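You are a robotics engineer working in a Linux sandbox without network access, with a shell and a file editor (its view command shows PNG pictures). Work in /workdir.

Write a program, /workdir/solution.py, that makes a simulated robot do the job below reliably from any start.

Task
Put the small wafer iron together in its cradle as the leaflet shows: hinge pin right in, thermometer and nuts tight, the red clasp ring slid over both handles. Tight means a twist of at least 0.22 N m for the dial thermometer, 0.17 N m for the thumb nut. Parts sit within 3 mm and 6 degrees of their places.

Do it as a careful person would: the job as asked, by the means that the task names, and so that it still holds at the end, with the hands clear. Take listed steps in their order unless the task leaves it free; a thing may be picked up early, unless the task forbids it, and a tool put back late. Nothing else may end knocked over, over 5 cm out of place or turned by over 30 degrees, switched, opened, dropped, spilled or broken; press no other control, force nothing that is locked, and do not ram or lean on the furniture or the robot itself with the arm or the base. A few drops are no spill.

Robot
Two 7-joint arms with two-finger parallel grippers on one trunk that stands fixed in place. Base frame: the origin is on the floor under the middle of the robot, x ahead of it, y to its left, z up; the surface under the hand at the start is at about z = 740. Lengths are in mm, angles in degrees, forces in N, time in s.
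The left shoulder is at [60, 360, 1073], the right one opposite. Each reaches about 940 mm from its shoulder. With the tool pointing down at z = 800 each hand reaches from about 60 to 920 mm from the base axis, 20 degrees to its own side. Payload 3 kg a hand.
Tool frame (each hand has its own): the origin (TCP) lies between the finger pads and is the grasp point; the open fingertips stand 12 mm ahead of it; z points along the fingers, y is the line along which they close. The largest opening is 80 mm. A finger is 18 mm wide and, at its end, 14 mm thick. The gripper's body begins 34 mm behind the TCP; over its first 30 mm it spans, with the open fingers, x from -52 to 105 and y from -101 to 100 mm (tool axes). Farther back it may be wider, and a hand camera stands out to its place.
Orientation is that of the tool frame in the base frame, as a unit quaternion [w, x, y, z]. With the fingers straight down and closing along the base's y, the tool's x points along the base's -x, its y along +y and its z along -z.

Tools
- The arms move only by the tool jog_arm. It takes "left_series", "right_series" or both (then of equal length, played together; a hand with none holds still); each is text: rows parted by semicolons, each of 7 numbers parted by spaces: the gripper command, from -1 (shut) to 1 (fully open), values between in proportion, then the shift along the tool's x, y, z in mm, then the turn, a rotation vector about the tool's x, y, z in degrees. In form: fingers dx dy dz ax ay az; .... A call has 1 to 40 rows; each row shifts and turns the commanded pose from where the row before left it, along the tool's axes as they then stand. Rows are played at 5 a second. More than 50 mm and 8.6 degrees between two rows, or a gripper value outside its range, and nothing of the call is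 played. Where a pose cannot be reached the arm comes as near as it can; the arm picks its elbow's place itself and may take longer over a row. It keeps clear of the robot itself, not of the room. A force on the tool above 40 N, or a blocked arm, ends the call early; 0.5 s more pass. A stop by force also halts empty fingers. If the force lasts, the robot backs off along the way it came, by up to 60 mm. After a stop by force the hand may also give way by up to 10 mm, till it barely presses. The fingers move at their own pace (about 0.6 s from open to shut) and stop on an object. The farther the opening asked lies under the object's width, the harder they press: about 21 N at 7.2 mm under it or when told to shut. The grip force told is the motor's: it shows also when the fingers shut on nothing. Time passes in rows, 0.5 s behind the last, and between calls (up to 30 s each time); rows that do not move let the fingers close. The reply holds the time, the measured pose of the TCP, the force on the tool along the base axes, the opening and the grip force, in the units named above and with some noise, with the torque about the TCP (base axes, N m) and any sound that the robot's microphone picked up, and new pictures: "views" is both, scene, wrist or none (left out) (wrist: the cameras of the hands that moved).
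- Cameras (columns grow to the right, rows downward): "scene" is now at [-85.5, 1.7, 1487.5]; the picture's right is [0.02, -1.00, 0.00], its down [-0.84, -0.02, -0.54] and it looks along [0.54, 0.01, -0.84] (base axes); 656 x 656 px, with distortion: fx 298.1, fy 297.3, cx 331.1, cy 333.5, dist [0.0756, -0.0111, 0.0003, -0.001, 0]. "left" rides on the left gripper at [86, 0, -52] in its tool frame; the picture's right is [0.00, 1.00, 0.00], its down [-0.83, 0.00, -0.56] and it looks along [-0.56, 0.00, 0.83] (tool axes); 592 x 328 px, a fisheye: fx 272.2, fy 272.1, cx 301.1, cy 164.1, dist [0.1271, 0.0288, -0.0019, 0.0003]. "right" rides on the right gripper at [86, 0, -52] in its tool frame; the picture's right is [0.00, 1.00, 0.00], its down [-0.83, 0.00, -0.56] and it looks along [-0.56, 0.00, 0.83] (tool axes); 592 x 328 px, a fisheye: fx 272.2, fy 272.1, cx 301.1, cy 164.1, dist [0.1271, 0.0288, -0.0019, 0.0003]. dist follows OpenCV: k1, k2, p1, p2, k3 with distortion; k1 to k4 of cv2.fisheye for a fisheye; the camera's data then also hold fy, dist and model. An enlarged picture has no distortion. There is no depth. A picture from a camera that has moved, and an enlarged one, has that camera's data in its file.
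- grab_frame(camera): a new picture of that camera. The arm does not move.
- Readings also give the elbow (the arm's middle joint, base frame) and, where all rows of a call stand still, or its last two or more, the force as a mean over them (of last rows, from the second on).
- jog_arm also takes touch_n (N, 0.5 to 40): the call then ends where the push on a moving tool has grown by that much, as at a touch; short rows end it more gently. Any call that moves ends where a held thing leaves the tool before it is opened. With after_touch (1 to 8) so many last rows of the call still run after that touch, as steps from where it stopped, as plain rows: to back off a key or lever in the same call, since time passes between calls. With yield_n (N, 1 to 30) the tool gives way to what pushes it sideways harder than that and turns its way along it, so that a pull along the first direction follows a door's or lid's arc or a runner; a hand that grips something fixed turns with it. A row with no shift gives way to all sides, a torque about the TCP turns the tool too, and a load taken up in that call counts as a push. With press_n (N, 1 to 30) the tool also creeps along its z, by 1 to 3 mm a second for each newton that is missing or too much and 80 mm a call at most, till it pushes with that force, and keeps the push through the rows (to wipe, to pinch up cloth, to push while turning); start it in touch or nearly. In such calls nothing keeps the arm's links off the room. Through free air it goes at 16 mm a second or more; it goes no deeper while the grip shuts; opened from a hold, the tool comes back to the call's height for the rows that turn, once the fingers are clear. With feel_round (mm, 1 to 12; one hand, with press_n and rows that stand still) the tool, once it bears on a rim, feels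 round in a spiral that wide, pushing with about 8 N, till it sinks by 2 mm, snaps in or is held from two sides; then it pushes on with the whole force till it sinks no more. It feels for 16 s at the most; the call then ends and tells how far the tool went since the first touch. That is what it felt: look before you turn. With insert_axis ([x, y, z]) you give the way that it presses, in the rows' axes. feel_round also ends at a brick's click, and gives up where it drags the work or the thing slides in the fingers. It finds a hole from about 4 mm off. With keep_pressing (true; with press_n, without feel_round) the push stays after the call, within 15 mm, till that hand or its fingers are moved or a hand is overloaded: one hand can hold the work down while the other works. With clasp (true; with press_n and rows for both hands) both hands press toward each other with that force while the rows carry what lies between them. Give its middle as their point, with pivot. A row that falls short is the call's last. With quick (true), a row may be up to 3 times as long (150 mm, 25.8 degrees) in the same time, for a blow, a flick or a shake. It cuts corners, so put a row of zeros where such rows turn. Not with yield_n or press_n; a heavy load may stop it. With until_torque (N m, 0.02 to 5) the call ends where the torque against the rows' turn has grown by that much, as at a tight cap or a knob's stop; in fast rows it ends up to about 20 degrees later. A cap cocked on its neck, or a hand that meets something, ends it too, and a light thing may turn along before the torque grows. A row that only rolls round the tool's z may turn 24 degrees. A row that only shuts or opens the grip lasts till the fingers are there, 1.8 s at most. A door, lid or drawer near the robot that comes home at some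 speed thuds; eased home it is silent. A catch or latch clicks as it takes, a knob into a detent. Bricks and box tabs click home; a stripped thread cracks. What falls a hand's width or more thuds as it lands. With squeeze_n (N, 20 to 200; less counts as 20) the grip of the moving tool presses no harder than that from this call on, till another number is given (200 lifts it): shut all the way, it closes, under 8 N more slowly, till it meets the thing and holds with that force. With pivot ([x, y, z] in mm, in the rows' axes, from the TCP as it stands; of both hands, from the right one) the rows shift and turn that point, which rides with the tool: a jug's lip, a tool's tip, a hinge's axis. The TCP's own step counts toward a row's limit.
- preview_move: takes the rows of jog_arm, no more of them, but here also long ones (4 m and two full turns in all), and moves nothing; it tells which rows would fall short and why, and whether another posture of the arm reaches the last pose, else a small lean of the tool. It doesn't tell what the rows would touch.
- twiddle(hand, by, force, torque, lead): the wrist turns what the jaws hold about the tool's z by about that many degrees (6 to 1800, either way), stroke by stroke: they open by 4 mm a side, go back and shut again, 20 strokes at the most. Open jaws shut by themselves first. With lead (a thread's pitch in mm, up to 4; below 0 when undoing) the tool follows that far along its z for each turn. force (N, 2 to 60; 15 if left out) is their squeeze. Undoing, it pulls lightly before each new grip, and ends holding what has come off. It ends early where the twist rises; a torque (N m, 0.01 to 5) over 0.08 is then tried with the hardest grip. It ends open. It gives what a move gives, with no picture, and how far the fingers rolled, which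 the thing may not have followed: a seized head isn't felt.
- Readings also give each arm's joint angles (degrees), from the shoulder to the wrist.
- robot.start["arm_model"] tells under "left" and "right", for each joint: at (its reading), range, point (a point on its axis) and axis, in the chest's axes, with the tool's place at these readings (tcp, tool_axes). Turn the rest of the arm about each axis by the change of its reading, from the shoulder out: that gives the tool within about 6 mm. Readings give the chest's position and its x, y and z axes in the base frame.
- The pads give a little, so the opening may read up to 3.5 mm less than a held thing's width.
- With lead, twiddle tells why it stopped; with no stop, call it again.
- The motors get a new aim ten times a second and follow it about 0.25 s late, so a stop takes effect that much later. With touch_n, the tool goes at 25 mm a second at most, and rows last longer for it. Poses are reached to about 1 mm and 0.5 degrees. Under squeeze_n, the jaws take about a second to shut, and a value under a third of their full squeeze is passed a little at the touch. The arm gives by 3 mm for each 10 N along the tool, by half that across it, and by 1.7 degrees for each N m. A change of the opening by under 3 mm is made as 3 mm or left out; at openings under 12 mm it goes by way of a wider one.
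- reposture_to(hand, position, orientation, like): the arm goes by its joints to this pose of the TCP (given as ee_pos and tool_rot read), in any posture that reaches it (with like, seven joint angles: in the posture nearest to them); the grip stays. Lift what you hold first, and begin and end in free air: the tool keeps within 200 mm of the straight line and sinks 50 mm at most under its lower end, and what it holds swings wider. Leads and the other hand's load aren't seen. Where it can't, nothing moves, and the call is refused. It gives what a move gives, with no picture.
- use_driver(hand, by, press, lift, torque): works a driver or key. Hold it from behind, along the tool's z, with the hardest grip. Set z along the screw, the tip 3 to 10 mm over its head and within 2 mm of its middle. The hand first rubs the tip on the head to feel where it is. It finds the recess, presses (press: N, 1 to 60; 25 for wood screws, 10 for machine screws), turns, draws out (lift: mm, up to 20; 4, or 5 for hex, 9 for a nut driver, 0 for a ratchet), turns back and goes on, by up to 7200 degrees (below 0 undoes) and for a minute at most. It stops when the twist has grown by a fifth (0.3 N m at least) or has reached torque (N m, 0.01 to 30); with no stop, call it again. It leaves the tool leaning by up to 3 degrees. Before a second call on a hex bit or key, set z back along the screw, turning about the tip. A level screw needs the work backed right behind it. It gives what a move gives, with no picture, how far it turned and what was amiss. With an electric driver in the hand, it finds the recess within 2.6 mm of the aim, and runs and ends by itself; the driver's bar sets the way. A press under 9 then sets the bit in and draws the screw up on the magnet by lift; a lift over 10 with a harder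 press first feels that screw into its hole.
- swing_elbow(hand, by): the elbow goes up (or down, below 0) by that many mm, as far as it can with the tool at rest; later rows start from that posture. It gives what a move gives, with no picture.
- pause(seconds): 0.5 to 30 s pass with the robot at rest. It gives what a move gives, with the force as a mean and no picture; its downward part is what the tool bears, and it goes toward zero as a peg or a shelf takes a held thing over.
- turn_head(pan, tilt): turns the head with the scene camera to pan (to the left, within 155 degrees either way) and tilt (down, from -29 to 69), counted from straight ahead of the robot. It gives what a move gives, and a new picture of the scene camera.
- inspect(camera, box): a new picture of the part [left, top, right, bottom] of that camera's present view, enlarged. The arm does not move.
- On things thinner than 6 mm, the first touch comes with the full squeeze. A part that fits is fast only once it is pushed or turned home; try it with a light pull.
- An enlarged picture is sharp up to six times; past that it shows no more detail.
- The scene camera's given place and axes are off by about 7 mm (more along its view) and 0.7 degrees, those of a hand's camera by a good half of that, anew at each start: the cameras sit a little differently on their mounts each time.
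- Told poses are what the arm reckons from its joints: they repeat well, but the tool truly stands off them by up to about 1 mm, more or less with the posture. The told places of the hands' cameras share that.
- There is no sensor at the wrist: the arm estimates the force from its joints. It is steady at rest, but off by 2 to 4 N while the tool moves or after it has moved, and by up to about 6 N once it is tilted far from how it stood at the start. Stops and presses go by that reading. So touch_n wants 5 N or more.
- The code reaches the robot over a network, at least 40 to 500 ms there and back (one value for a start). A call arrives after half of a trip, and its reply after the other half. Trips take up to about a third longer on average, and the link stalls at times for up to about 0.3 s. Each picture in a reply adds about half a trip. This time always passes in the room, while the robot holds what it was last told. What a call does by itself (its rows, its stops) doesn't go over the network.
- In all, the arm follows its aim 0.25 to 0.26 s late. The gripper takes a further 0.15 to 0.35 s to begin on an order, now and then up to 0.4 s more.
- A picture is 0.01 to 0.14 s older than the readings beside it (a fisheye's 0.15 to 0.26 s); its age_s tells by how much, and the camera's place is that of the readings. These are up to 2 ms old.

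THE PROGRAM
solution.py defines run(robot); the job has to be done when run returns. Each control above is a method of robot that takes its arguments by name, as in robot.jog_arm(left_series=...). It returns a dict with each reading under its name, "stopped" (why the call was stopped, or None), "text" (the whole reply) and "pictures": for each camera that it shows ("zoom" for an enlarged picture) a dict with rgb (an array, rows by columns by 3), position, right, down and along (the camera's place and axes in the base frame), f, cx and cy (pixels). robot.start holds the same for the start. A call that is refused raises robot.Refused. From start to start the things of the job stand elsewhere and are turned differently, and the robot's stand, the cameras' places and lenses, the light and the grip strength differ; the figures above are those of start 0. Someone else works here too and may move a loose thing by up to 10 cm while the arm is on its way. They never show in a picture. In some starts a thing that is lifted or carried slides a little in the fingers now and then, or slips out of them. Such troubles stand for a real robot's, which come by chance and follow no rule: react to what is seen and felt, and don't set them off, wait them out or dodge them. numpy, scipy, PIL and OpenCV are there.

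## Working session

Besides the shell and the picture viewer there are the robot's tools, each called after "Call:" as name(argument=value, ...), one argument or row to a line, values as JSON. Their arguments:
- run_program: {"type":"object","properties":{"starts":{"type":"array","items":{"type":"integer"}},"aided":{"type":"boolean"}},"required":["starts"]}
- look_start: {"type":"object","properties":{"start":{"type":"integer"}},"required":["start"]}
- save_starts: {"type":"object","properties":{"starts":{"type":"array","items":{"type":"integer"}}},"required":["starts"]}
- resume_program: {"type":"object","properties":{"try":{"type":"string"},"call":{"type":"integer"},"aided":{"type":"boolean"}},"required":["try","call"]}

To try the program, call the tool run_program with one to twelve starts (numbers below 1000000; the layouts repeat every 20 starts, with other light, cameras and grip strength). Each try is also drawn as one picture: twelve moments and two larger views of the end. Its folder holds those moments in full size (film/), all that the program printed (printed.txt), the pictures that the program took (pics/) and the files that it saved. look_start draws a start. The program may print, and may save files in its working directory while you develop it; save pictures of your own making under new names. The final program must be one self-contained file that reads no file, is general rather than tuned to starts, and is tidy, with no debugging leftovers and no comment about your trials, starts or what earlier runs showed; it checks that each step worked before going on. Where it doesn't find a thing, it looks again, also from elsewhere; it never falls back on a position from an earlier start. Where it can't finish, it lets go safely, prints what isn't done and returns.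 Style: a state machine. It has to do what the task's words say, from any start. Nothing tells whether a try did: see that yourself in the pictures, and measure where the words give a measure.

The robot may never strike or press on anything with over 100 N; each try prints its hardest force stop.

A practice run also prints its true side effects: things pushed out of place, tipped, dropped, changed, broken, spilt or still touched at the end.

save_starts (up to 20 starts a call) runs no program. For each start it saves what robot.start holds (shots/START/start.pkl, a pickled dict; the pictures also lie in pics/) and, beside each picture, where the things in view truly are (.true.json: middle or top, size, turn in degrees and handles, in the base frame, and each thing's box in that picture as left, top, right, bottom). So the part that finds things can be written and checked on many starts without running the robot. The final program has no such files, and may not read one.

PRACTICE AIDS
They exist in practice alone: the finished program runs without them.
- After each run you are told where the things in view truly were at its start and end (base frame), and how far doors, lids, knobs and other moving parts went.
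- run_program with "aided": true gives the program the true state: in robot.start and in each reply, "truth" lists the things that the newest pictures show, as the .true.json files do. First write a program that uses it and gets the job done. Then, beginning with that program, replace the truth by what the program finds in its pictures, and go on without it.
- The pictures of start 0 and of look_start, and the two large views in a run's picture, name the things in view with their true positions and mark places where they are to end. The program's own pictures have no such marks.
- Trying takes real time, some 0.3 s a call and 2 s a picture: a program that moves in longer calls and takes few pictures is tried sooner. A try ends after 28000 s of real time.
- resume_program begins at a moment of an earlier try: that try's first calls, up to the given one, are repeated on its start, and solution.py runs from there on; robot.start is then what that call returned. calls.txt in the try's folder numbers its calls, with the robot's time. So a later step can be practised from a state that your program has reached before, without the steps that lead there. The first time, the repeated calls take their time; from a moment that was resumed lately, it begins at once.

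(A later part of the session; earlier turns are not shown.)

```bash
cd /workdir; cat src/80_job.py
```

```text
# ---------------------------------------------------------------- the state machine

PATIENCE = 9    # setbacks in one step before the job is given up
PIN_IN_LUG = 44     # so far short of its seat, the first lug guides the pin


def fingers(tool, width):
    """The two fingers as shapes."""
    return [box(-10, 10, y0, y1, -45, FINGERTIP + 0.5, 20).at(tool)
            for y0, y1 in ((width / 2 - 0.5, width / 2 + 22), (-width / 2 - 22, -width / 2 + 0.5))]


PALM = box(-35, 27, -104, 104, -110, -36.5, 100)


def steadied(part, T):
    """The same pose without the noise of a fit: a part that nearly rests flat does so exactly, and a
    round one has its x axis as high as it can be."""
    middle = part.middle(T)
    for rest in part.rests:
        down = min((twin[:3, :3] @ rest[2, :3] for twin in part.twins), key=lambda up: -up @ T[2, :3])
        if part is not PIN and angle_between(down, T[2, :3]) < 4:
            T = pose(turn=np.degrees(np.cross(T[:3, :3] @ down, UP))) @ T
    if part.round:
        T = frame(T[:3, 3], UP if abs(T[2, 2]) < 0.999 else (1, 0, 0), T[:3, 2])
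    return shifted(T, middle - part.middle(T))


class Job:
    """Each state is a method that does its share and gives the next state; None ends the job.
    A state that fails raises an exception, as a rule Trouble, which leads to the state recover."""

    def __init__(self, robot):
        self.robot = robot
        self.arms = [Arm(robot, 'left'), Arm(robot, 'right')]
        self.head = self.bench = None
        self.arm = None         # the arm that is out over the table
        self.step = None        # the step whose part is being handled
        self.thing = None       # that part as it lay
        self.spot = None        # where it is to be set down, if it cannot go straight to its seat
        self.plan = None
        self.held = None        # its pose in the tool's frame while it is in the hand
        self.failed = None      # the state that failed last
        self.blocked = False    # whether that was for the arm alone
        self.setbacks = collections.Counter()

    # ------------------------------------------------------------ moving

    def boxes(self):
        """What the working hand fills, with its load."""
        boxes = hand_boxes(self.arm.width, max(self.arm.width, self.arm.opening))
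        if self.held is None:
            return boxes
        load = apply(self.held, self.step.part.cloud)
        return np.concatenate([boxes, [(load.min(0), load.max(0))]])

    def travel(self, goal, *onward):
        """Takes the working hand to goal, by a way from which the arm can go on through the poses onward."""
        arm, boxes, cloud = self.arm, self.boxes(), self.bench.cloud()
        if min(clearance(T, boxes, COLUMNS) for T in (arm.aim, goal)) < 12:    # the arm itself keeps off them
            cloud = cloud[cloud[:, 0] > COLUMNS[:, 0].max()]
        for route in routes(arm, goal, boxes, cloud):
            if arm.can_follow(*route, *onward):
                return arm.move(*route) if self.held is None else arm.move(*route, step=25, turn=6)
        raise Blocked(arm, goal, 'there is no free way')

    def use(self, arm):
        """Makes room for arm by sending the other one home. One that is cramped goes there too, to unwind."""
        out = self.arm
        if out is not None and (out is not arm or out.is_cramped()):
            try:
                self.travel(out.home)
            except Blocked:
                out.move(above(out.aim, out.home))
            if out.is_cramped():
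                out.unwind()
        self.arm = arm

    def nearest_arm(self, point):
        return min(self.arms, key=lambda arm: norm(point - arm.shoulder))

    def short_of_seat(self, distance):
        """The tool pose with which the held part is that far from its seat."""
        return shifted(self.bench.seat(self.step) @ inv(self.held), -distance * self.bench.entry(self.step))

    def way_to_go(self, T):
        """How far the step's part at T is short of its seat, and how far off the line that leads there."""
        part, entry = self.step.part, self.bench.entry(self.step)
        miss = part.middle(self.bench.seat(self.step)) - part.middle(T)
        return miss @ entry, norm(np.cross(miss, entry))

    def is_at_seat(self, T):
        short, aside = self.way_to_go(T)
        return -5 < short < self.step.run_up and aside < 12

    def is_entering(self, T):
        """Tells whether the step's part at T is on its pin or in its hole, and so is to be pushed on."""
        step, (short, aside) = self.step, self.way_to_go(T)
        return step.part is not PLATE and short < step.run_up - 8 and aside < (6 if short < step.thread + 3 else 2)

    def is_home(self, T):
        step = self.step
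        short, aside = self.way_to_go(T)
        allowed = 1.2 if step.shaken else 2.0 if step.slides else 2.8
        turned = norm(rotation_of(inv(self.bench.seat(step)) @ T))
        return step.tight and short < allowed and aside < (5 if step.part is PLATE else 3.2) and turned < 5

    def release(self):
        self.arm.set_opening(max(self.arm.width, self.plan.hold.width + 6))
        self.held = None
        self.arm.move(self.arm.aim @ APPROACH, step=10)

    # ------------------------------------------------------------ planning

    def best_plan(self, arms, start, goal):
        plans = filter(None, (plan_move(arm, start, goal) for arm in arms))
        return min(plans, key=lambda plan: plan.price + 2 * (plan.arm is not self.arm), default=None)

    def plan_to_seat(self, T):
        """A plan for the part at T. One that is screwed on needs an arm that can stand right over its seat."""
        bench, step = self.bench, self.step
        seat, cloud = bench.seat(step), bench.cloud(self.thing, before=step)
        arms = [arm for arm in self.arms if not step.torque or arm.stretch(seat @ HOLDS[step.part][0].tool) < 698]
        return self.best_plan(arms, Site(step.part, T, cloud),
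                              Site(step.part, seat, cloud, -step.run_up * bench.entry(step)))

    def detours(self):
        """Ways to bring the thing to a free place on the table first, each with its price all the way to the seat,
        the pose there and the plan. A small part may be set down aslant, to drop flat."""
        part, start, cloud = self.step.part, self.bench.site(self.thing), self.bench.cloud(self.thing)
        places, options = self.bench.free_spots(self.thing)[:12:3], []
        for tried, (place, rest, yaw) in enumerate(itertools.product(places, part.rests, (0, 180, 90, -90))):
            turn, sides = pose(turn=(0, 0, yaw)), np.ptp(apply(rest, part.cloud), axis=0)
            safe = 0.42 * np.degrees(np.arctan2(sides, sides[2]))
            for slant in [(0, 0, 0), (0, safe[0], 0), (safe[1], 0, 0)][:3 if part.small else 1]:
                spot = part.lying(turn @ pose(turn=slant) @ rest, place)
                plan = self.best_plan(self.arms, start, Site(part, spot, cloud))
                if plan:
                    onward = self.plan_to_seat(part.lying(turn @ rest, place))
                    options.append((plan.price + norm(slant) / 12 + (onward.price if onward else 30), spot, plan))
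                    break
            if any(price < 9 + tried / 2 for price, _, _ in options):
                break
        return options

    def plan_errand(self):
        """Decides how the thing is taken, and whether it goes straight to its seat."""
        direct = self.plan_to_seat(self.thing.pose) if self.step is self.bench.next_step() else None
        options = [(direct.price - 2, None, direct)] if direct else []
        if direct is None or direct.price > 7:
            options += self.detours()
        if not options:
            raise Trouble(f'no hand can take the {self.step.part.name}')
        _, self.spot, self.plan = min(options, key=lambda option: option[0])

    # ------------------------------------------------------------ looking

    def hand(self, tool=None):
        """The working hand and its load, which hide what lies behind them."""
        tool = self.arm.tcp if tool is None else tool
        load = [] if self.held is None else [self.step.part.solid.at(tool @ self.held)]
        return sum(fingers(tool, self.arm.width) + [PALM.at(tool)] + load).unseen()

    def look_from(self, point, distance, turn, span, target=None, unlike=None):
        """A view of point from about that distance and that turn off the straight way, if there is room for
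        one. It is to show the target points past the iron, and to differ from the view unlike."""
        arm, solids, options = self.arm, self.bench.solids(), []
        ahead = bearing(point - arm.shoulder) / 2
        postures = ((30, 0), (42, 0), (15, 0), (42, -15), (30, -15), (42, -30), (30, 20))
        for aside, farther, posture in itertools.product((0, -25, 25, -50, 50, -80, 80), (0, 50), postures):
            tool = viewpoint(point, distance + farther, ahead + turn + aside, *posture)
            eye = apply(tool, MOUNT[:3, 3])
            if arm.reaches(tool) and (unlike is None or angle_between(eye - point, unlike.eye - point) > 24):
                hidden = 0 if target is None else solids.hides(target, eye).mean()
                price = abs(aside) / 200 + farther / 1000 + postures.index(posture) / 200
                options.append((price + hidden + arm.mishaps_near(tool), tool))
        cloud = near(self.bench.cloud(), point, 450)
        for _, tool in sorted(options, key=lambda option: option[0]):
            if clearance(tool, hand_boxes(0, 80), cloud) > 20:
                self.travel(tool)
                return arm.look(point, span)
        return None

    def look_round(self, point, turn=0, target=None):
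        """Takes stock of what lies round point."""
        view = self.look_from(point, 260, turn, 400, target)
        if view:
            self.bench.take_stock(view, [finger.points for finger in fingers(view.tool, self.arm.width)])

    def sight(self, base, view, point, screens):
        """Finds just where a half of the iron is near point: both have play. Tells whether it was found."""
        bench = self.bench
        group, screens = bench.group(base), screens + bench.solids(but=base)
        T, match = track(Part(base.name, [(group, 'black')]), view, bench.centred[base], bench.bases[base], screens)
        if match > 0.4:
            mark = Part(base.name, [(group.around(apply(inv(T), point), self.step.part.radius + 32), 'black')])
            fine, fit = refine(mark, [view], T, [0.7, 0.7, 0.1, 0, 0, 0], 1.2, screens)
            bench.bases[base] = frame((fine if fit > 0.4 else T)[:3, 3], T[:3, 0], UP)
        return match > 0.4

    def gauge(self):
        """Finds how the part sits in the fingers now. Gives how far it has slid."""
        arm, part = self.arm, self.step.part
        view = arm.look(part.middle(arm.tcp @ self.held), min(400, 40 + 2.4 * part.radius))
        fits, shown = [], len(part.edges.at(self.held).visible(arm.mount[:3, 3]))
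        for sag, tip, reach in itertools.product(range(-6, 13, 3), (0, -4, 4, -8, 8), (1.9, 4)):
            guess = inv(arm.tcp) @ raised(arm.tcp @ pose(turn=(0, tip, 0)) @ self.held, -sag)
            twist, match = adjust(part, [view], lambda x, _: inv(arm.mount) @ nudged(guess, x),
                                  [0.7, 0.5, 1.5, 0.5, 4, 1], reach, sum(fingers(inv(guess), arm.width)).unseen())
            held = nudged(guess, twist)
            slid = norm(apply(held, part.cloud) - apply(self.held, part.cloud), axis=1).max()
            evidence = (match - 0.35) * min(1, len(part.edges.at(held).visible(arm.mount[:3, 3])) / (0.9 * shown))
            fits.append((evidence - 0.02 * np.hypot(sag / 3, tip / 8) - slid / 300, match, held, slid))
        _, match, held, slid = max(fits, key=lambda fit: fit[0])
        if match < 0.35:
            raise Trouble(f'the {part.name} has slipped in the fingers')
        self.held = held
        return slid

    def lookout(self):
        """A pose before the seat from which the camera sees the most of it past the held part."""
        bench, step = self.bench, self.step
        hover, base = self.short_of_seat(step.run_up), bench.bases[step.base]
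        mark = bench.group(step.base).at(base).around(step.part.middle(bench.seat(step)), step.part.radius + 20)
        past = apply(self.held, step.part.cloud)[:, 0].max()
        cloud, solids, options = bench.cloud(), bench.solids(but=step.base), [(0, hover)]
        for rise, back in itertools.product((0, 12, 35), (0, 0.5 * past, past, past + 20, past + 50, past + 80)):
            tool = raised(hover, rise) @ pose((-back, 0, 0))
            way = np.linspace(tool, above(hover, tool), 5)
            if self.arm.reaches(tool) and all(clearance(T, self.boxes(), cloud) > 5 for T in way):
                shown = (mark + solids + self.hand(tool)).visible(apply(tool, MOUNT[:3, 3]))
                _, down, depth = apply(inv(tool @ MOUNT), mark.points[shown]).T
                options.append((np.sum(abs(down) < 0.6 * depth) * (1 - (rise + back) / 400), tool))
        return max(options, key=lambda option: option[0])[1]

    def views_of_seat(self):
        """Views of the step's seat: from where the hand is, if that is near, and then from other sides."""
        part, seat = self.step.part, self.bench.seat(self.step)
        point, span = part.middle(seat), min(400, 60 + 2.4 * part.radius)
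        if norm(self.arm.tcp[:3, 3] - point) < 130:
            yield self.arm.look(point, span)
        yield from filter(None, (self.look_from(point, 150 + part.radius, turn, span, apply(seat, part.cloud[::12]))
                                 for turn in (-60, 60, 0)))

    def locate(self, view):
        """The step's part on its way into the seat, and how well that fits the view."""
        bench, step = self.bench, self.step
        part, seat = step.part, bench.seat(step)
        if not self.sight(step.base, view, part.middle(seat), self.hand() + part.solid.at(seat)):
            return seat, 0.0
        seat, entry, screens = bench.seat(step), bench.entry(step), self.hand() + bench.solids(but=part)
        spread = [2, 2, 1.5, 1, 1, 1.5] if part is PLATE else np.r_[0.7 + 1.3 * abs(entry), 1.5, 1.5, 1.5]
        fits = [refine(part, [view], shifted(seat, -short * entry), spread, reach, screens)
                for short in np.arange(0, min(step.run_up - 8, 25), 3) for reach in (1.9, 3)]
        return max([(seat, 0.0)] + [fit for fit in fits if self.way_to_go(fit[0])[0] > -2.2],
                   key=lambda fit: fit[1] - 0.005 * self.way_to_go(fit[0])[0])

    # ------------------------------------------------------------ states: getting to know the table

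    def find_iron(self):
        self.arm = None
        for arm in self.arms:
            arm.opening = 80.0
            arm.move(arm.home)
        self.head = Head(self.robot)
        for aside in (0, 300, -300):
            view = self.head.look((620, aside, 780), 1300)
< truncated lines 270-334 >
...hing: thing.trust)
        self.step, self.thing = next((errand for errand in bench.hemmed_in(self.arms) if self.setbacks[errand[0]] < 3),
                                     (self.step, self.thing))
        plan = self.plan_to_seat(self.thing.pose)
        self.use(plan.arm if plan and plan.price < 8 else self.nearest_arm(self.thing.pose[:3, 3]))
        return self.measure

    def measure(self):
        """Finds the part among its neighbours, and then from two sides just how it lies."""
        part, bench = self.step.part, self.bench
        was = part.middle(self.thing.pose)
        self.look_round(was, 0, apply(self.thing.pose, part.cloud[::12]))
        self.thing = max(bench.loose(part), key=lambda thing: thing.trust - norm(part.middle(thing.pose) - was) / 400)
        point, target = part.middle(self.thing.pose), apply(self.thing.pose, part.cloud[::12])
        distance, span = 150 + part.radius, 50 + 2.4 * part.radius
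        first = self.look_from(point, distance, -35, span, target)
        views = [view for view in (first, self.look_from(point, distance, 35, span, target, first)) if view]
        T, match = examine(part, views, self.thing.pose, bench.solids())
        bench.forget(self.thing)
        if match < 0.35:
            raise Trouble(f'the {part.name} is not where it was')
        T = steadied(part, T)
        level = min((TABLE, TABLE + BOARD_HEIGHT), key=lambda level: abs(level - part.foot(T)))
        self.thing = Thing(part, raised(T, max(0, level - part.foot(T))), 1.0)
        bench.note(self.thing)
        self.plan_errand()
        same_arm = self.plan.arm is self.arm
        self.use(self.plan.arm)
        return self.grasp if same_arm else self.measure

    def grasp(self):
        """Takes a last look from close by, takes the part and lifts it clear."""
        arm, part, plan, bench, T = self.arm, self.step.part, self.plan, self.bench, self.thing.pose
        arm.opening = plan.opening
        self.travel(plan.take @ APPROACH, plan.take, raised(plan.take, 25))
        view, screens = arm.look(part.middle(T), 40 + 2.4 * part.radius), self.hand() + bench.solids()
        if len((screens + part.edges.at(T)).visible(view.eye)) > 0.3 * len(part.edges.at(T).visible(view.eye)):
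            spread = [2, 2, 0.2, 0, 0, 0 if part.round else 1]
            T, match = max((refine(part, [view], T, spread, reach, screens) for reach in (4, 1.9)),
                           key=lambda fit: fit[1])
            if match < 0.22:
                raise Trouble(f'the {part.name} has been moved')
        take = T @ inv(self.thing.pose) @ plan.take
        arm.move(take @ APPROACH, take @ pose((0, 0, -32)))
        if arm.feel(take, 8, 2.5) > 2:
            raise Trouble(f'something is in the way of the {part.name}')
        arm.set_opening(0)
        if abs(arm.width - plan.hold.width + 0.5) > 3:
            raise Trouble(f'the fingers missed the {part.name}')
        bench.forget(self.thing)
        goal = bench.seat(self.step) if self.spot is None else self.spot
        centred = shifted(inv(take) @ T, apply(inv(arm.tcp), take[:3, 3]) * (1, 0, 1))
        self.held = min((centred @ twin for twin in part.twins),
                        key=lambda held: norm(rotation_of(inv(goal) @ plan.put @ held)))
        if self.is_entering(T):
            for place in bench.free_spots(self.thing)[:1]:
                self.plan = plan._replace(take=part.lying(T, place) @ inv(T) @ take)
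            return self.push
        shift = way_out(apply(T, part.cloud), bench.cloud())
        self.plan = plan._replace(take=shifted(take, shift))
        arm.move(raised(take, 2), raised(self.plan.take, 2), raised(self.plan.take, 25), step=6)
        return self.carry if self.spot is None else self.set_down

    def set_down(self):
        """Lays the part on the table: at the spot chosen for it, or else where the plan has it come from."""
        arm, part = self.arm, self.step.part
        tool = self.plan.take if self.spot is None else self.spot @ inv(self.held)
        self.travel(raised(tool, 45), tool)
        arm.feel(raised(tool, -3), 6)
        self.bench.note(Thing(part, arm.tcp @ self.held, 1.0))
        self.release()
        self.setbacks[self.step] += 1
        return self.choose if self.setbacks[self.step] < PATIENCE else self.finish

    def carry(self):
        """Brings the part before its seat and looks just where both are. A part that has slid gets a second look."""
        arm, step, bench = self.arm, self.step, self.bench
        self.travel(self.lookout(), self.short_of_seat(step.run_up), self.short_of_seat(0))
        slid = self.gauge()
        point = step.part.middle(bench.seat(step))
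        if not self.sight(step.base, arm.look(point, min(300, 90 + 2 * step.part.radius)), point, self.hand()):
            raise Trouble(f'the seat of the {step.part.name} is not in sight')
        hover = self.short_of_seat(step.run_up)
        arm.move(above(hover, arm.aim), hover, step=12)
        if slid > 2.5:
            self.gauge()
        arm.move(self.short_of_seat(step.run_up - 3), step=12)
        arm.settle(self.short_of_seat(step.run_up - 3), bench.entry(step))
        return self.push

    def push(self):
        """Feels the part home, or down to its thread. Where it catches on a rim, it is pushed more firmly, and
        then the hand feels round for the way in. Not so the pin, which that would lever out of the fingers."""
        arm, step = self.arm, self.step
        entry = self.bench.entry(step)
        for force, spiral in (step.push, 0), (20, 0), (step.push, 2.5):
            if spiral:
                arm.play([arm.aim] * 5, press_n=12, feel_round=spiral, insert_axis=(entry @ arm.aim[:3, :3]).tolist())
            arm.feel(shifted(arm.aim, (self.way_to_go(arm.aim @ self.held)[0] + 10) * entry), force)
            short, aside = self.way_to_go(arm.tcp @ self.held)
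            arrived = short < step.thread + 3.5 and aside < 7
            if arrived or step.part is PIN and (short > PIN_IN_LUG or force > step.push):
                break
        if not arrived:
            raise Trouble(f'the {step.part.name} stuck {short:.0f} mm short')
        for other in self.bench.steps:
            if other.done and other.slides and (step.torque or step.slides):
                other.shaken, other.tight = True, not step.torque   # screwing walks it out by more than shows
        if step.torque:
            return self.tighten
        self.release()
        return self.check

    def tighten(self):
        """Screws the part down with the hand on its axis, until the wrist feels more than the twist asked for.
        Where the fingers slip before that, it is tried with less to spare."""
        arm, step, hold = self.arm, self.step, HOLDS[self.step.part][0]
        T = arm.tcp @ self.held
        short = self.way_to_go(T)[0]
        turns = max(short, step.thread - step.turns - 0.5, 0)
        height = turns - short + hold.tool[2, 3] - step.part.centre[2]
        centred = hand_pose(step.part.middle(T) + height * UP, yaw_of(arm.aim))
        self.held, self.bench.square = None, False
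        if norm((centred - arm.tcp)[:3, 3]) > 1.2 or angle_between(arm.tcp[:3, 2], -UP) > 1.5:
            arm.set_opening(hold.width + 8)
            arm.move(centred, step=4, turn=3)
        turns += 2
        for spare in (1.3, 1.15, 1.03):
            stopped = None
            while turns > 0.1 and not stopped:
                rolled, stopped = arm.screw(turns, spare * step.torque)
                turns -= max(rolled, 0.2)
                step.turns += rolled
            if stopped:
                step.tight = 'twist' in stopped
                break
            turns = 0.2
        self.release()
        return self.check

    def review(self):
        """Goes to look at a part that may have slid out of its seat."""
        self.use(self.nearest_arm(self.bench.seat(self.step)[:3, 3]))
        self.step.done = False
        return self.check

    def check(self):
        """Looks whether the part sits right. One that is on its way in, but not home, is taken again."""
        step, part, bench = self.step, self.step.part, self.bench
        fits = []
        for view in self.views_of_seat():
            T, match = self.locate(view)
            fits += [T] * (match > 0.5)
            if match > 0.7 or len(fits) > 1 or match > 0.5 and self.is_home(T):
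                break
        felt_home = step.torque and step.tight and step.turns > step.thread - 2
        step.done, step.shaken = self.is_home(fits[-1]) if fits else bool(felt_home), False
        if step.done:
            if part is PLATE:
                bench.bases[PLATE] = frame((*fits[-1][:2, 3], bench.seat(step)[2, 3]), fits[-1][:3, 0], UP)
            return self.choose
        if not fits:
            step.turns = 0.0
            raise Trouble(f'the {part.name} is not in its place')
        self.setbacks[step] += 0.5
        self.thing, self.spot, step.tight = Thing(part, steadied(part, fits[-1]), 1.0), None, not step.torque
        plan = self.plan_to_seat(self.thing.pose)
        if plan is None or self.setbacks[step] > PATIENCE:
            raise Trouble(f'the {part.name} does not go home')
        self.use(plan.arm)
        self.plan = plan._replace(put=plan.take)
        return self.grasp

    def line_up(self):
        """Pinches the ends of the handles, so that one lies over the other and the ring can pass."""
        bench = self.bench
        cloud = bench.cloud()
        cloud = cloud[norm(cloud - apply(bench.bases[LOWER], (256, 0, 12)), axis=1) > 26]
        site = Site(LOWER, bench.bases[LOWER], cloud)
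        options = [(site.stance(arm, hold, 30), arm, hold) for arm in self.arms for hold in HOLDS[LOWER]]
        options = [(found[0] + hold.price, arm, hold) for found, arm, hold in options if found]
        if not options:
            raise Trouble('no hand can reach the ends of the handles')
        price, arm, hold = min(options, key=lambda option: option[0])
        self.use(arm)
        self.plan, arm.opening = Plan(price, arm, hold, None, 46, None), 46
        self.travel(bench.bases[LOWER] @ hold.tool @ APPROACH, bench.bases[LOWER] @ hold.tool)
        tips = self.sight_tips()
        pinch = bench.bases[LOWER] @ hold.tool
        arm.move(pinch @ APPROACH)
        if arm.feel(pinch, 8, 2.5) > 2:
            raise Trouble('something is in the way at the ends of the handles')
        arm.set_opening(0)
        lined_up = abs(arm.width - hold.width) < 2.5
        self.release()
        if not lined_up or self.sight_tips() > max(2.5, tips / 2):
            raise Trouble('the handles do not line up')
        bench.square = True
        return self.choose

    def sight_tips(self):
        """How far the end of one handle is off to the side of the other."""
        bases = self.bench.bases
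        point = apply(bases[LOWER], (245, 0, 12))
        view = self.arm.look(point, 120)
        for base in (PLATE, LOWER):
            self.sight(base, view, point, self.hand())
        return abs(apply(inv(bases[LOWER]) @ bases[PLATE], (250, 0, 0))[1])

    # ------------------------------------------------------------ states: setbacks and the end

    def after(self, state, trouble):
        """The state that follows one that failed."""
        print(f'{state.__name__}: {trouble}')
        self.failed, self.blocked = state, isinstance(trouble, Blocked)
        self.setbacks[self.step] += 1
        if state == self.grasp:
            self.arm.mishaps.append(self.plan.take)
        if state == self.push or state == self.carry and self.blocked:
            self.arm.mishaps.append(self.plan.put)
        if state == self.finish:
            return None
        return self.recover if self.setbacks[self.step] < PATIENCE else self.finish

    def recover(self):
        """Gets the hand clear. With the part still in it, it tries again; else it looks where the part is."""
        arm, step = self.arm, self.step
        for each in self.arms:
            each.rest()
        if self.failed in (self.find_iron, self.calibrate):
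            self.use(None)
            return self.find_iron
        if self.held is not None and arm.width > 2.5:
            if self.is_at_seat(arm.tcp @ self.held):
                short = self.way_to_go(arm.tcp @ self.held)[0]
                arm.move(shifted(arm.aim, (short - step.run_up) * self.bench.entry(step)), step=4)
            if arm.width < 0.75 * self.plan.hold.width:     # it hangs lower now, by a thinner place
                self.held, self.spot = inv(arm.tcp) @ raised(arm.tcp @ self.held, -25), None
                return self.set_down
            self.use(arm)
            return self.carry if self.spot is None and self.setbacks[step] % 3 < 2 else self.set_down
        at_seat = (self.failed in (self.push, self.tighten)
                   or self.failed == self.grasp and self.is_at_seat(self.thing.pose))
        if self.blocked and self.failed in (self.choose, self.measure, self.grasp, self.review, self.check):
            self.held = None
            self.use(arm)
            return self.review if at_seat or self.failed in (self.review, self.check) else self.choose
        if self.failed in (self.choose, self.survey, self.search, self.recover) or arm is None:
            self.held = None
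            return self.survey
        if self.failed == self.line_up:
            self.release()
            return self.choose
        if self.held is not None:
            self.thing = Thing(step.part, arm.tcp @ self.held, 0)
        if self.failed not in (self.measure, self.check):
            self.release()
        return self.check if at_seat else self.search

    def search(self):
        """Looks for the part round the place where it was last."""
        bench, part = self.bench, self.step.part
        last = bench.seat(self.step) if self.failed == self.check else self.thing.pose
        point = np.r_[part.middle(last)[:2], TABLE]
        for turn in (0, 70, -70):
            self.look_round(point, turn)
            if part not in bench.missing():
                return self.choose
        raise Trouble(f'the {part.name} is lost')

    def finish(self):
        """Lays down what is still in the hand, takes the hands clear and tells what is not done."""
        if self.held is not None:
            with contextlib.suppress(Trouble, self.robot.Refused):
                self.spot = None
                self.set_down()
        steps = self.bench.steps if self.bench else leaflet_steps()
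        undone = [step.part.name for step in steps if not step.done]
        print('Not done: ' + ', '.join(undone) if undone else 'The wafer iron is put together.')
        self.use(None)
        return None


def run(robot):
    job = Job(robot)
    state = job.find_iron
    while state:
        try:
            state = state()
        except Exception as trouble:    # whatever it is, the hands have to end up safe
            state = job.after(state, trouble)
```

```bash
cd /workdir; sed -n 262,340p src/80_job.py; cat src/70_bench.py
```

```text
    def find_iron(self):
        self.arm = None
        for arm in self.arms:
            arm.opening = 80.0
            arm.move(arm.home)
        self.head = Head(self.robot)
        for aside in (0, 300, -300):
            view = self.head.look((620, aside, 780), 1300)
            nothing = view.covered([], 0)
            for score, guess in spot(LOWER, view, nothing, lambda _: TABLE + CRADLE_HEIGHT)[:3]:
                guess = placed(guess, (*guess[:2, 3], TABLE + CRADLE_HEIGHT))
                closer = self.head.look(LOWER.middle(guess), 560)
                iron, match = max((refine(LOWER, [closer], shifted(guess, (x, 0, 0)), [20, 20, 10, 0, 0, 10], 25)
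                                   for x in (0, 30, -30)), key=lambda fit: fit[1])
                if score > 0.4 and match > 0.6:
                    iron = placed(iron, closer.on_level(closer.project(iron[:3, 3]), guess[2, 3]))
                    behind = [pose((iron[0, 3] + 150, iron[1, 3] - 60, TABLE), (0, 0, a)) for a in range(-24, 25, 4)]
                    guess = likeness(LEAFLET, view, nothing, behind, 200)[1]
                    self.bench = Bench(iron, refine(LEAFLET, [view], guess, [30, 30, 0, 0, 0, 6], 25)[0])
                    return self.calibrate
        raise Trouble('the iron is not in sight')

    def calibrate(self):
        """Each hand views the lower half from several sides to learn how its camera sits; then the head does."""
        bench = self.bench
        seen = iron = bench.bases[LOWER]
        for arm in self.arms:
            self.use(arm)
            end = -75 if arm.sign * seen[1, 0] < 0 else 235
            sights = [(70, 300, 0, 460), (0, 220, 65, 260), (0, 220, -65, 260), (end, 160, 40, 130),
                      (end, 160, -40, 130)]
            views = [self.look_from(apply(iron, (x, 0, 10)), distance, turn + wrap(130 * self.setbacks[None]) / 6, span)
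                     for x, distance, turn, span in sights]
            arm.mount, arm.focus, iron, match = fit_camera([view for view in views if view], iron)
            if match < 0.55:
                raise Trouble(f'the {arm.side} camera does not agree with the iron')
        self.use(None)
        self.head.align(seen, iron)
        self.bench = Bench(frame(iron[:3, 3], iron[:3, 0], UP), shifted(bench.leaflet, (iron - seen)[:3, 3]))
        return self.survey

    def survey(self):
        """Finds the loose things anew: with the head, and with the hands where the head misses some."""
        bench = self.bench
        self.use(None)
        bench.things = []
        centre = bench.bases[LOWER][:3, 3]
        for aside in (-90, -420, 240):
            bench.take_stock(self.head.look(centre + (-70, aside, -20), 620))
        turn = (0, 60, -60)[self.setbacks[self.step] % 3]
        for ahead, aside in [(70, -170), (70, 130), *itertools.product((-200, 0, 130), (-420, -200, 0, 220))]:
            if not bench.missing():
                break
            point = centre + (ahead, aside, -20)
            self.use(self.nearest_arm(point))
            self.look_round(point, turn, point[None])
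        return self.choose

    # ------------------------------------------------------------ states: one part

    def choose(self):
        """Picks what to do next."""
        bench = self.bench
        self.step = bench.next_step()
        if self.step is None:
            return self.finish
        if self.step.shaken:
            return self.review
        if self.step.part is RING and not bench.square:
            return self.line_up
        if not bench.loose(self.step.part):
            raise Trouble(f'the {self.step.part.name} is not in sight')
        self.thing = max(bench.loose(self.step.part), key=lambda thing: thing.trust)
        self.step, self.thing = next((errand for errand in bench.hemmed_in(self.arms) if self.setbacks[errand[0]] < 3),
                                     (self.step, self.thing))
        plan = self.plan_to_seat(self.thing.pose)
        self.use(plan.arm if plan and plan.price < 8 else self.nearest_arm(self.thing.pose[:3, 3]))
        return self.measure



# ---------------------------------------------------------------- what is known of the table

Thing = collections.namedtuple('Thing', 'part pose trust')
FLAT = [6, 6, 0, 0, 0, 10]
COLUMNS = np.concatenate([circle(95, z, 40) + (60, y, 0) for y in (-360, 360) for z in range(740, 1100, 15)])


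class Bench:
    """Where the iron, the leaflet and the loose things are, and which steps are done."""

    def __init__(self, iron, leaflet):
        self.steps = leaflet_steps()
        self.centred = {LOWER: iron, PLATE: iron @ self.steps[0].seat}
        self.bases = dict(self.centred)     # the two halves, which move about within their play
        self.leaflet = leaflet
        self.things = []
        self.square = False     # the handles have been lined up, and not been shaken since

    def seat(self, step):
        return self.bases[step.base] @ step.seat

    def entry(self, step):
        return self.bases[step.base][:3, :3] @ step.entry

    def next_step(self):
        return next((step for step in self.steps if step.shaken or not step.done), None)

    def assembled(self, before=None):
        """The parts of the iron with their poses: as it stands, or as it will before a step."""
        steps = self.steps[:self.steps.index(before)] if before else [step for step in self.steps if step.done]
        return [(LOWER, self.bases[LOWER])] + [(step.part, self.bases.get(step.part, self.seat(step)))
                                               for step in steps]

    def group(self, base):
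        """The edges of a half of the iron and of what is fixed on it, in that half's frame."""
        return base.edges + sum((step.part.edges.at(step.seat) for step in self.steps
                                 if step.done and step.base is base is PLATE), base.solid)

    def solids(self, but=None):
        return sum(part.solid.at(T) for part, T in self.assembled() + [(LEAFLET, self.leaflet)] if part is not but)

    def wanted(self, part):
        return 1 if part is BOARD else sum(step.part is part and not step.done for step in self.steps)

    def loose(self, part):
        return [thing for thing in self.things if thing.part is part]

    def missing(self):
        return [step.part for step in self.steps if len(self.loose(step.part)) < self.wanted(step.part)]

    def forget(self, thing):
        self.things = [other for other in self.things if other is not thing]

    def cloud(self, without=None, before=None):
        """Points on all that a hand has to keep clear of: now, or before a step."""
        gone = {step.part for step in self.steps[:self.steps.index(before)]} - {before.part} if before else ()
        others = [thing[:2] for thing in self.things if thing is not without and thing.part not in gone]
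        return np.concatenate([COLUMNS] + [apply(T, part.cloud) for part, T in
                                           self.assembled(before) + [(LEAFLET, self.leaflet)] + others])

    def site(self, thing):
        return Site(thing.part, thing.pose, self.cloud(thing))

    def hemmed_in(self, arms):
        """The later steps, each with its part, whose part will be much harder to take when its turn comes."""
        for step in self.steps[self.steps.index(self.next_step()) + 1:]:
            grown = np.concatenate([apply(shifted(T, (margin, 0, 0)), part.cloud) for margin in (-10, 10)
                                    for part, T in self.assembled(step) + [(LEAFLET, self.leaflet)]])
            for thing in self.loose(step.part):
                later = Site(thing.part, thing.pose, grown).price(arms)
                if later > 3 and later > self.site(thing).price(arms) + 2.5:
                    yield step, thing

    def level_at(self, point):
        on_board = any((abs(apply(inv(board.pose), point)[:2]) < BOARD.high[:2]).all() for board in self.loose(BOARD))
        return TABLE + BOARD_HEIGHT * on_board

    def free_spots(self, thing):
        """Places on the table in front of the iron with room for the thing, the nearest to it first."""
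        tree = KDTree(self.cloud(without=thing)[:, :2])
        spots = [np.r_[self.bases[LOWER][:2, 3] + shift, TABLE]
                 for shift in itertools.product((-120, -160, -200), range(-500, 340, 30))]
        return sorted((spot for spot in spots if tree.query(spot[:2])[0] > thing.part.radius + 32),
                      key=lambda spot: abs(spot[1]) + norm(spot - thing.pose[:3, 3]) / 2)

    def take_stock(self, view, hand=()):
        """Notes the loose things that the view shows, large ones first. hand are hulls that block it."""
        margin = 2.5 * view.scale_at(view.on_level(view.centre, TABLE)) + 1
        standing = [hull for part, T in self.assembled() + [(LEAFLET, self.leaflet)] for hull in part.hulls(T)]
        unknown = view.covered(standing + list(hand), margin)
        if hand:
            self.things = [thing._replace(trust=max(0.21, thing.trust * (1 - 0.7 * view.shows(*thing[:2], unknown))))
                           for thing in self.things]
        for part in (BOARD, PLATE, COVER, GRIP, PIN, DIAL, RING, NUT, SPACER):
            level_at = self.level_at if part is not BOARD else lambda _: TABLE
            for score, T in spot(part, view, unknown, level_at) if self.wanted(part) else ():
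                if score > 0.4 and -720 < (T - self.bases[LOWER])[1, 3] < 480:
                    T, match = refine(part, [view], T, FLAT, 3 + part.radius / 15)
                    self.note(Thing(part, T, score * match * view.shows(part, T)))
            if part is not BOARD:
                unknown |= view.covered([hull for thing in self.loose(part) if thing.trust > 0.25
                                         for hull in part.hulls(thing.pose)], margin)

    def note(self, thing):
        """Keeps the most trusted sightings, as many of a kind as are still wanted."""
        part, kept = thing.part, []
        for other in sorted(self.loose(part) + [thing], key=lambda other: -other.trust):
            if other.trust > 0.2 and all(norm(part.middle(other.pose) - part.middle(better.pose)) > 1.5 * part.radius
                                         for better in kept):
                kept.append(other)
        self.things = [other for other in self.things if other.part is not part] + kept[:self.wanted(part)]
```

```bash
cd /workdir; cat src/10_geometry.py src/20_shapes.py src/30_models.py
```

```text
"""Puts the small wafer iron together in its cradle, in the order of its leaflet.

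Every part has a model of its edges and colours. The head camera finds the parts roughly and the hand cameras
measure them, on the table, in the fingers and on the iron. A state machine (class Job) fetches one part after
the other, feels it home, screws it tight where the leaflet asks for that, and looks whether it sits right.
Lengths are in mm and angles in degrees; poses are 4 x 4 matrices, in the base frame unless said otherwise.
"""
import collections
import contextlib
import functools
import itertools

import cv2
import numpy as np
from scipy.spatial import KDTree
from scipy.spatial.transform import Rotation

TABLE = 740.0
UP = np.array([0.0, 0.0, 1.0])
inv = np.linalg.inv
norm = np.linalg.norm


# ---------------------------------------------------------------- geometry

def unit(v):
    v = np.asarray(v, float)
    return v / np.maximum(norm(v, axis=-1, keepdims=True), 1e-12)


def pose(shift=(0, 0, 0), turn=(0, 0, 0)):
    """A 4 x 4 pose from a shift and a rotation vector in degrees."""
    T = np.eye(4)
    T[:3, :3] = Rotation.from_rotvec(np.radians(turn)).as_matrix()
    T[:3, 3] = shift
    return T


def frame(origin, x, z):
    """The pose at origin whose z axis is z and whose x axis lies nearest to x."""
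    T = pose(origin)
    z = unit(z)
    y = unit(np.cross(z, x))
    T[:3, :3] = np.column_stack([np.cross(y, z), y, z])
    return T


def apply(T, points):
    return np.asarray(points, float) @ T[:3, :3].T + T[:3, 3]


def placed(T, origin):
    """T's orientation at another origin."""
    T = T.copy()
    T[:3, 3] = origin
    return T


def shifted(T, shift):
    return placed(T, T[:3, 3] + shift)


def raised(T, by):
    return shifted(T, by * UP)


def above(T, other):
    """T, raised if need be to the other pose's level."""
    return raised(T, max(0, other[2, 3] - T[2, 3]))


def nudged(T, twist):
    """T shifted and turned about its own origin, both along the parent's axes."""
    return placed(pose(turn=twist[3:]) @ T, T[:3, 3] + twist[:3])


def rotation_of(T):
    return np.degrees(Rotation.from_matrix(T[:3, :3]).as_rotvec())


def angle_between(a, b):
    return np.degrees(np.arccos(np.clip(unit(a) @ unit(b), -1, 1)))


def bearing(v):
    return np.degrees(np.arctan2(v[1], v[0]))


def heading(degrees):
    return np.array([np.cos(np.radians(degrees)), np.sin(np.radians(degrees)), 0.0])


def wrap(degrees):
    return (degrees + 180) % 360 - 180


def hand_pose(origin, yaw=0.0, lean=0.0):
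    """Fingers down. At yaw 0 the camera is on the robot's side; a positive lean lifts it."""
    return pose(origin, (0, 0, yaw)) @ pose(turn=(0, 180 + lean, 0))


def yaw_of(T):
    """A tool's orientation is a yaw and a swing, the tilt that follows it."""
    return np.degrees(np.arctan2(-T[1, 0] - T[0, 1], T[1, 1] - T[0, 0]))


def swing_of(T):
    return rotation_of(inv(hand_pose((0, 0, 0), yaw_of(T))) @ T)


# ---------------------------------------------------------------- shapes

class Shape:
    """Points along a thing's edges, each with its tangent and the normals of the two faces that
    meet there, and the convex solids (as half spaces) that the thing is made of."""

    def __init__(self, points, tangents, faces, creases, solids=()):
        self.points, self.tangents, self.faces, self.creases = points, tangents, faces, creases
        self.solids = list(solids)

    def __add__(self, other):
        return Shape(np.concatenate([self.points, other.points]),
                     np.concatenate([self.tangents, other.tangents]),
                     np.concatenate([self.faces, other.faces]),
                     np.concatenate([self.creases, other.creases]), self.solids + other.solids)

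    def at(self, T):
        R, shift = T[:3, :3], T[:3, 3]
        return Shape(apply(T, self.points), self.tangents @ R.T, self.faces @ R.T, self.creases,
                     [(n @ R.T, d + n @ R.T @ shift) for n, d in self.solids])

    def __radd__(self, zero):
        return self

    def around(self, point, distance):
        """The same solids with only those edges that lie within distance of point."""
        kept = norm(self.points - point, axis=1) < distance
        return Shape(self.points[kept], self.tangents[kept], self.faces[kept], self.creases[kept], self.solids)

    def unseen(self):
        """The same solids, which hide what is behind them, with no edges of their own."""
        return self.around(0, 0)

    def bare(self):
        """The same edges with no solids, so that those inside holes show."""
        return Shape(self.points, self.tangents, self.faces, self.creases)

    def hides(self, points, eye):
        hidden = np.zeros(len(points), bool)
        for normals, offsets in self.solids:
            outside = points @ normals.T - offsets + 0.15
            rate = (eye - points) @ normals.T
            crossing = -outside / np.where(abs(rate) < 1e-9, 1e-9, rate)
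            hidden |= (np.where(rate <= -1e-9, crossing, 0).max(1, initial=0)
                       < np.where(rate > -1e-9, crossing, 1).min(1, initial=1))
        return hidden

    def visible(self, eye, creases=True):
        """Indices of the edge points that show from eye as an outline or, if asked for, a crease."""
        facing = np.einsum('nkj,nj->nk', self.faces, eye - self.points) > 0
        index = np.flatnonzero((facing[:, 0] != facing[:, 1]) | (facing.all(1) & self.creases & creases))
        return index[~self.hides(self.points[index], eye)]


def loft(rings, pitch, creases=()):
    """A convex solid through level rings of corners, sampled about every pitch mm."""
    V = np.array(rings, float)
    W = np.roll(V, -1, 1)
    side = unit(np.cross(W[:-1] - V[:-1] + W[1:] - V[1:], V[1:] - V[:-1]))
    cap = np.broadcast_to(UP, V[:1].shape)
    layers = np.concatenate([-cap, side, cap])
    edges = []
    for k, i in np.ndindex(V.shape[:2]):
        edges.append((V[k, i], W[k, i], layers[k, i], layers[k + 1, i], k in creases))
        if k + 1 < len(V):
            edges.append((V[k, i], V[k + 1, i], side[k, i - 1], side[k, i], False))
    samples = []
    for a, b, first, second, crease in edges:
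        count = max(1, round(norm(b - a) / pitch))
        samples += [(a + (b - a) * (j + 0.5) / count, unit(b - a), (first, second), crease)
                    for j in range(count)]
    normals = np.concatenate([side.reshape(-1, 3), [-UP, UP]])
    offsets = np.r_[(side * V[:-1]).sum(2).ravel(), -V[0, 0, 2], V[-1, 0, 2]]
    return Shape(*map(np.array, zip(*samples)), [(normals, offsets)])


def circle(radius, z, count):
    a = np.arange(count) * 2 * np.pi / count
    return np.column_stack([radius * np.cos(a), radius * np.sin(a), np.full(count, z)])


def lathe(profile, pitch, creases=()):
    """A turned solid from (radius, z) pairs."""
    count = int(np.clip(2 * np.pi * max(r for r, _ in profile) / pitch, 16, 96))
    swell = 1 / np.cos(np.pi / count)
    return loft([circle(r * swell, z, count) for r, z in profile], pitch, creases)


def prism(outline, z0, z1, pitch, creases=()):
    return loft([[(x, y, z) for x, y in outline] for z in (z0, z1)], pitch, creases)


def box(x0, x1, y0, y1, z0, z1, pitch=3.0, creases=()):
    return prism([(x0, y0), (x1, y0), (x1, y1), (x0, y1)], z0, z1, pitch, creases)


def rounded(x0, x1, half, r):
    corners = [(x1 - r, r - half), (x1 - r, half - r), (x0 + r, half - r), (x0 + r, r - half)]
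    return [corner + r * heading(90 * (k - 1) + a)[:2]
            for k, corner in enumerate(corners) for a in (0, 30, 60, 90)]


def marks(corners, pitch, facing=1):
    """A closed line that shows on a level face, such as the mouth of a hole."""
    corners = np.array(corners, float)
    samples = [(a + (b - a) * (j + 0.5) / count, unit(b - a))
               for a, b in zip(corners, np.roll(corners, -1, 0))
               for count in [round(norm(b - a) / pitch)] for j in range(count)]
    return Shape(*map(np.array, zip(*samples)), np.tile(facing * UP, (len(samples), 2, 1)),
                 np.ones(len(samples), bool))


def rim(radius, z, facing=1, count=24):
    return marks(circle(radius / np.cos(np.pi / count), z, count), 2 * np.pi * radius / count, facing)


# ---------------------------------------------------------------- the things of the job

def spins(step):
    return [pose(turn=(0, 0, a)) for a in range(0, 360, step)]


def either_way_up(twins, height):
    return twins + [pose((0, 0, height), (180, 0, 0)) @ twin for twin in twins]


class Part:
    """A kind of thing: its convex pieces with their colours, the edges that show on it, the turns with which
    it can rest on a level top, and its twins, the poses that map it onto itself. Upright black walls mirror
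    the wood, so the shape that shows as painted may be less than the pieces."""

    def __init__(self, name, pieces, edges=None, painted=None, hull=(), rests=((0, 0, 0),), twins=(np.eye(4),)):
        self.name, self.pieces, self.twins = name, pieces, twins
        self.round = len(twins) > 4
        self.rests = [pose(turn=turn) for turn in rests]
        whole = sum(shape for shape, _ in pieces)
        self.edges, self.painted = edges or whole, painted or whole
        self.solid = (whole + edges if edges else whole).unseen()
        self.colours = ' '.join(sorted({colour for _, colour in pieces}))
        self.cloud = np.concatenate([self.edges.points, *hull])
        self.low, self.high = self.cloud.min(0), self.cloud.max(0)
        self.centre = (self.low + self.high) / 2
        self.radius = norm(self.cloud - self.centre, axis=1).max()
        self.small = self.radius < 30

    def middle(self, T):
        return apply(T, self.centre)

    def foot(self, T):
        return apply(T, self.cloud)[:, 2].min()

    def lying(self, orientation, spot):
        """The pose with that orientation in which the part lies on spot."""
        T = shifted(orientation, spot - self.middle(orientation))
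        return raised(T, spot[2] - self.foot(T))

    def hulls(self, T):
        return [apply(T, shape.points) for shape, _ in self.pieces]


# The iron's frame has its origin under the middle of the lower half, x along the handles, z up.
# The plate's frame lies the same way under the plate. All other parts have z along their hole or shaft.
CRADLE_HEIGHT = 24.7
BOARD_HEIGHT = 8.0
HINGE = np.array([-94.0, 0.0, 19.9])
STUDS = (145.0, 205.0)


def tongue(half, z0, z1):
    return prism([(234, -half), (259, -half), (265.6, -5.2), (265.6, 5.2), (259, half), (234, half)], z0, z1, 2.5)


def cradle():
    shape = box(-82, 80, -82, 82, -CRADLE_HEIGHT, 0) + box(80, 203, -29, 29, -CRADLE_HEIGHT, 0)
    for a in (45, 135, 225, 315):
        shape += box(72, 83, -15, 15, 0, 9).at(pose(turn=(0, 0, a)))
    return shape + box(163, 193, 14.5, 26, 0, 8) + box(163, 193, -26, -14.5, 0, 8)


def lower_half():
    def black(floor):
        lug = lathe([(7.9, 14), (8.9, 15), (8.9, 21.1), (7.9, 22.1)], 2)
        sleeve = loft([[(x, y, z) for x, y in rounded(119.5 + i, 234.5 - i, 14 - i, 3.2 - i)]
                       for i, z in [(2.5, 0), (0.7, 0.7), (0, max(floor, 2.5)), (0, 10.2), (0.7, 12), (2.5, 12.7)]
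                       if z >= floor], 4)
        return [lathe([(71.6, max(floor, 2.5)), (71.6, 12.6)], 4.5, creases=[1]), sleeve,
                box(-104.3, -66, -22, 22, floor / 2, 7, 2.5), tongue(7.4, max(floor, 3.1), 11.2),
                lug.at(pose(HINGE, (90, 0, 0))), lug.at(pose(HINGE, (-90, 0, 0)))]

    bar = box(66, 120, -11, 11, 6, 9.5)
    return Part('lower half', [(bar, 'pale')] + [(shape, 'black') for shape in black(0)],
                sum(black(0)) + bar + rim(66.8, 12.6, count=48) + cradle().unseen(), sum(black(8)) + bar,
                hull=[cradle().points])


def upper_plate():
    knuckle = lathe([(7, -13), (8, -12), (8, 12), (7, 13)], 2).at(pose((-94, 0, 8.5), (90, 0, 0)))
    black = [lathe([(71.2, 1), (71.2, 11), (69.7, 12.5)], 4.5), box(-87, -66, -12.2, 12.2, 5.5, 12.4, 2.5), knuckle]
    stud = lathe([(2.9, 12.3), (2.9, 35), (2.9, 49.5), (1.8, 50.9)], 2, creases=[1, 3])
    pale = [box(70, 234.4, -11, 11, 11.8, 12.3), tongue(7.9, 11.8, 12.3),
            lathe([(11.1, 12.5), (11.1, 31.6), (9.1, 33.7)], 2, creases=[0, 1]),
            lathe([(2.9, 33.7), (2.9, 44), (1.8, 45.5)], 2, creases=[2]), *[stud.at(pose((x, 0, 0))) for x in STUDS]]
    return Part('upper plate', [(shape, 'black') for shape in black] + [(shape, 'pale') for shape in pale],
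                hull=[circle(66, 0, 48)])


def hinge_pin():
    shaft, point = lathe([(2.45, 17.9), (2.45, 65.8)], 4), lathe([(2.45, 65.8), (1, 69.9)], 0.4)
    head = lathe([(6.9, 0), (7.85, 1), (7.85, 16.9), (6.9, 17.9)], 2, creases=[0])
    return Part('hinge pin', [(shaft + point, 'pale'), (head, 'brass')], rests=[(0, 90, 0), (0, 96, 0)],
                twins=spins(15))


def heat_cover():
    sheet, hub = lathe([(68.2, 2.5), (68.2, 4)], 5), lathe([(16.2, 8.4), (16.2, 20.8)], 2.5)
    mouth = lathe([(16.2, 8.4), (16.2, 22.4)], 2.5, creases=[1]).bare() + rim(11.45, 22.4, count=32)
    return Part('heat cover', [(sheet, 'pale'), (hub, 'pale')], sheet + hub.unseen() + mouth,
                hull=[circle(16, 0, 24)], twins=spins(15))


def thermometer():
    head = lathe([(19.5, 11), (21.4, 13), (21.5, 22.3), (20.2, 24)], 2.5, creases=[0, 3])
    edges = head + lathe([(15.2, 0.5), (15.2, 11)], 2.5, creases=[0]) + rim(18.35, 24, count=40) + rim(3.2, 0, -1)
    return Part('thermometer', [(lathe([(21, 21.3), (20.3, 24)], 2.5), 'pale')], edges, hull=[circle(15, 0, 32)],
                rests=[(0, a, 0) for a in (0, 64, 90, 180)], twins=spins(15))


def spacer():
    body = lathe([(7.8, 0), (8.4, 0.6), (8.4, 9.4), (7.8, 10)], 1.5, creases=[0, 3])
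    return Part('spacer', [(body, 'pale')], body.bare() + rim(3.55, 9) + rim(3.55, 1, -1),
                rests=[(0, 0, 0), (0, 90, 0)], twins=either_way_up(spins(15), 10))


def handle_grip():
    outline = rounded(-53.5, 53.5, 14.8, 8.2)
    holes = sum(rim(3.6, 12.5).at(pose((x, 0, 0))) for x in (-30, 30))
    edges = prism(outline, 0.6, 13.4, 3, creases=[1]).bare() + holes + prism(outline, 0.6, 9, 50).unseen()
    return Part('handle grip', [(prism(outline, 9, 13.4, 3), 'black')], edges, hull=[circle(14, 0, 8)],
                twins=spins(180))


def thumb_nut():
    body = lathe([(10.4, 0), (11.3, 1.4), (11.3, 10.6), (10.4, 12)], 1.8, creases=[0, 3])
    return Part('thumb nut', [(body, 'brass')], body + rim(3.2, 12) + rim(3.2, 0, -1),
                rests=[(0, 0, 0), (0, 90, 0)], twins=either_way_up(spins(15), 12))


def clasp_ring():
    walls = [box(-13.3, 13.3, -11.7, -8.9, -6.65, 6.65), box(-13.3, -10.85, -8.9, 8.9, -6.65, 6.65)]
    mouth = marks([(x, y, 6.65) for x, y in rounded(-10.85, 10.85, 8.9, 0.1)], 1.5)
    outside = box(-13.3, 13.3, -11.7, 11.7, -6.65, 6.65, 1.5, creases=[0, 1]).bare()
    return Part('clasp ring', [(wall.at(T), 'red') for wall in walls for T in spins(180)],
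                outside + mouth + mouth.at(pose(turn=(180, 0, 0))),
                rests=[(0, 0, 0), (0, 90, 0), (90, 0, 0)], twins=either_way_up(spins(180), 0))


def parts_board():
    top = [(x, y, BOARD_HEIGHT) for x in range(-102, 105, 6) for y in range(-72, 75, 6)]
    return Part('parts board', [(box(-105, 105, -75, 75, 0, BOARD_HEIGHT, 4), 'brown')], hull=[top],
                twins=spins(180))


def leaflet():
    """Its frame lies under the middle of the lower edge, with x to the back."""
    slope = pose(turn=(0, 27, 0))
    face = apply(slope, [(0, y, z) for y in range(-210, 211, 12) for z in range(0, 297, 12)])
    stand = [(x, y, z) for x in range(0, 200, 12) for y in (-210, 210) for z in range(0, min(2 * x, 265) + 1, 12)]
    return Part('leaflet', [(box(0, 2, -210, 210, 0, 297, 8).at(slope), 'pale')], hull=[face, stand])


LOWER, PLATE, PIN, COVER, DIAL = lower_half(), upper_plate(), hinge_pin(), heat_cover(), thermometer()
SPACER, GRIP, NUT, RING = spacer(), handle_grip(), thumb_nut(), clasp_ring()
BOARD, LEAFLET = parts_board(), leaflet()
```

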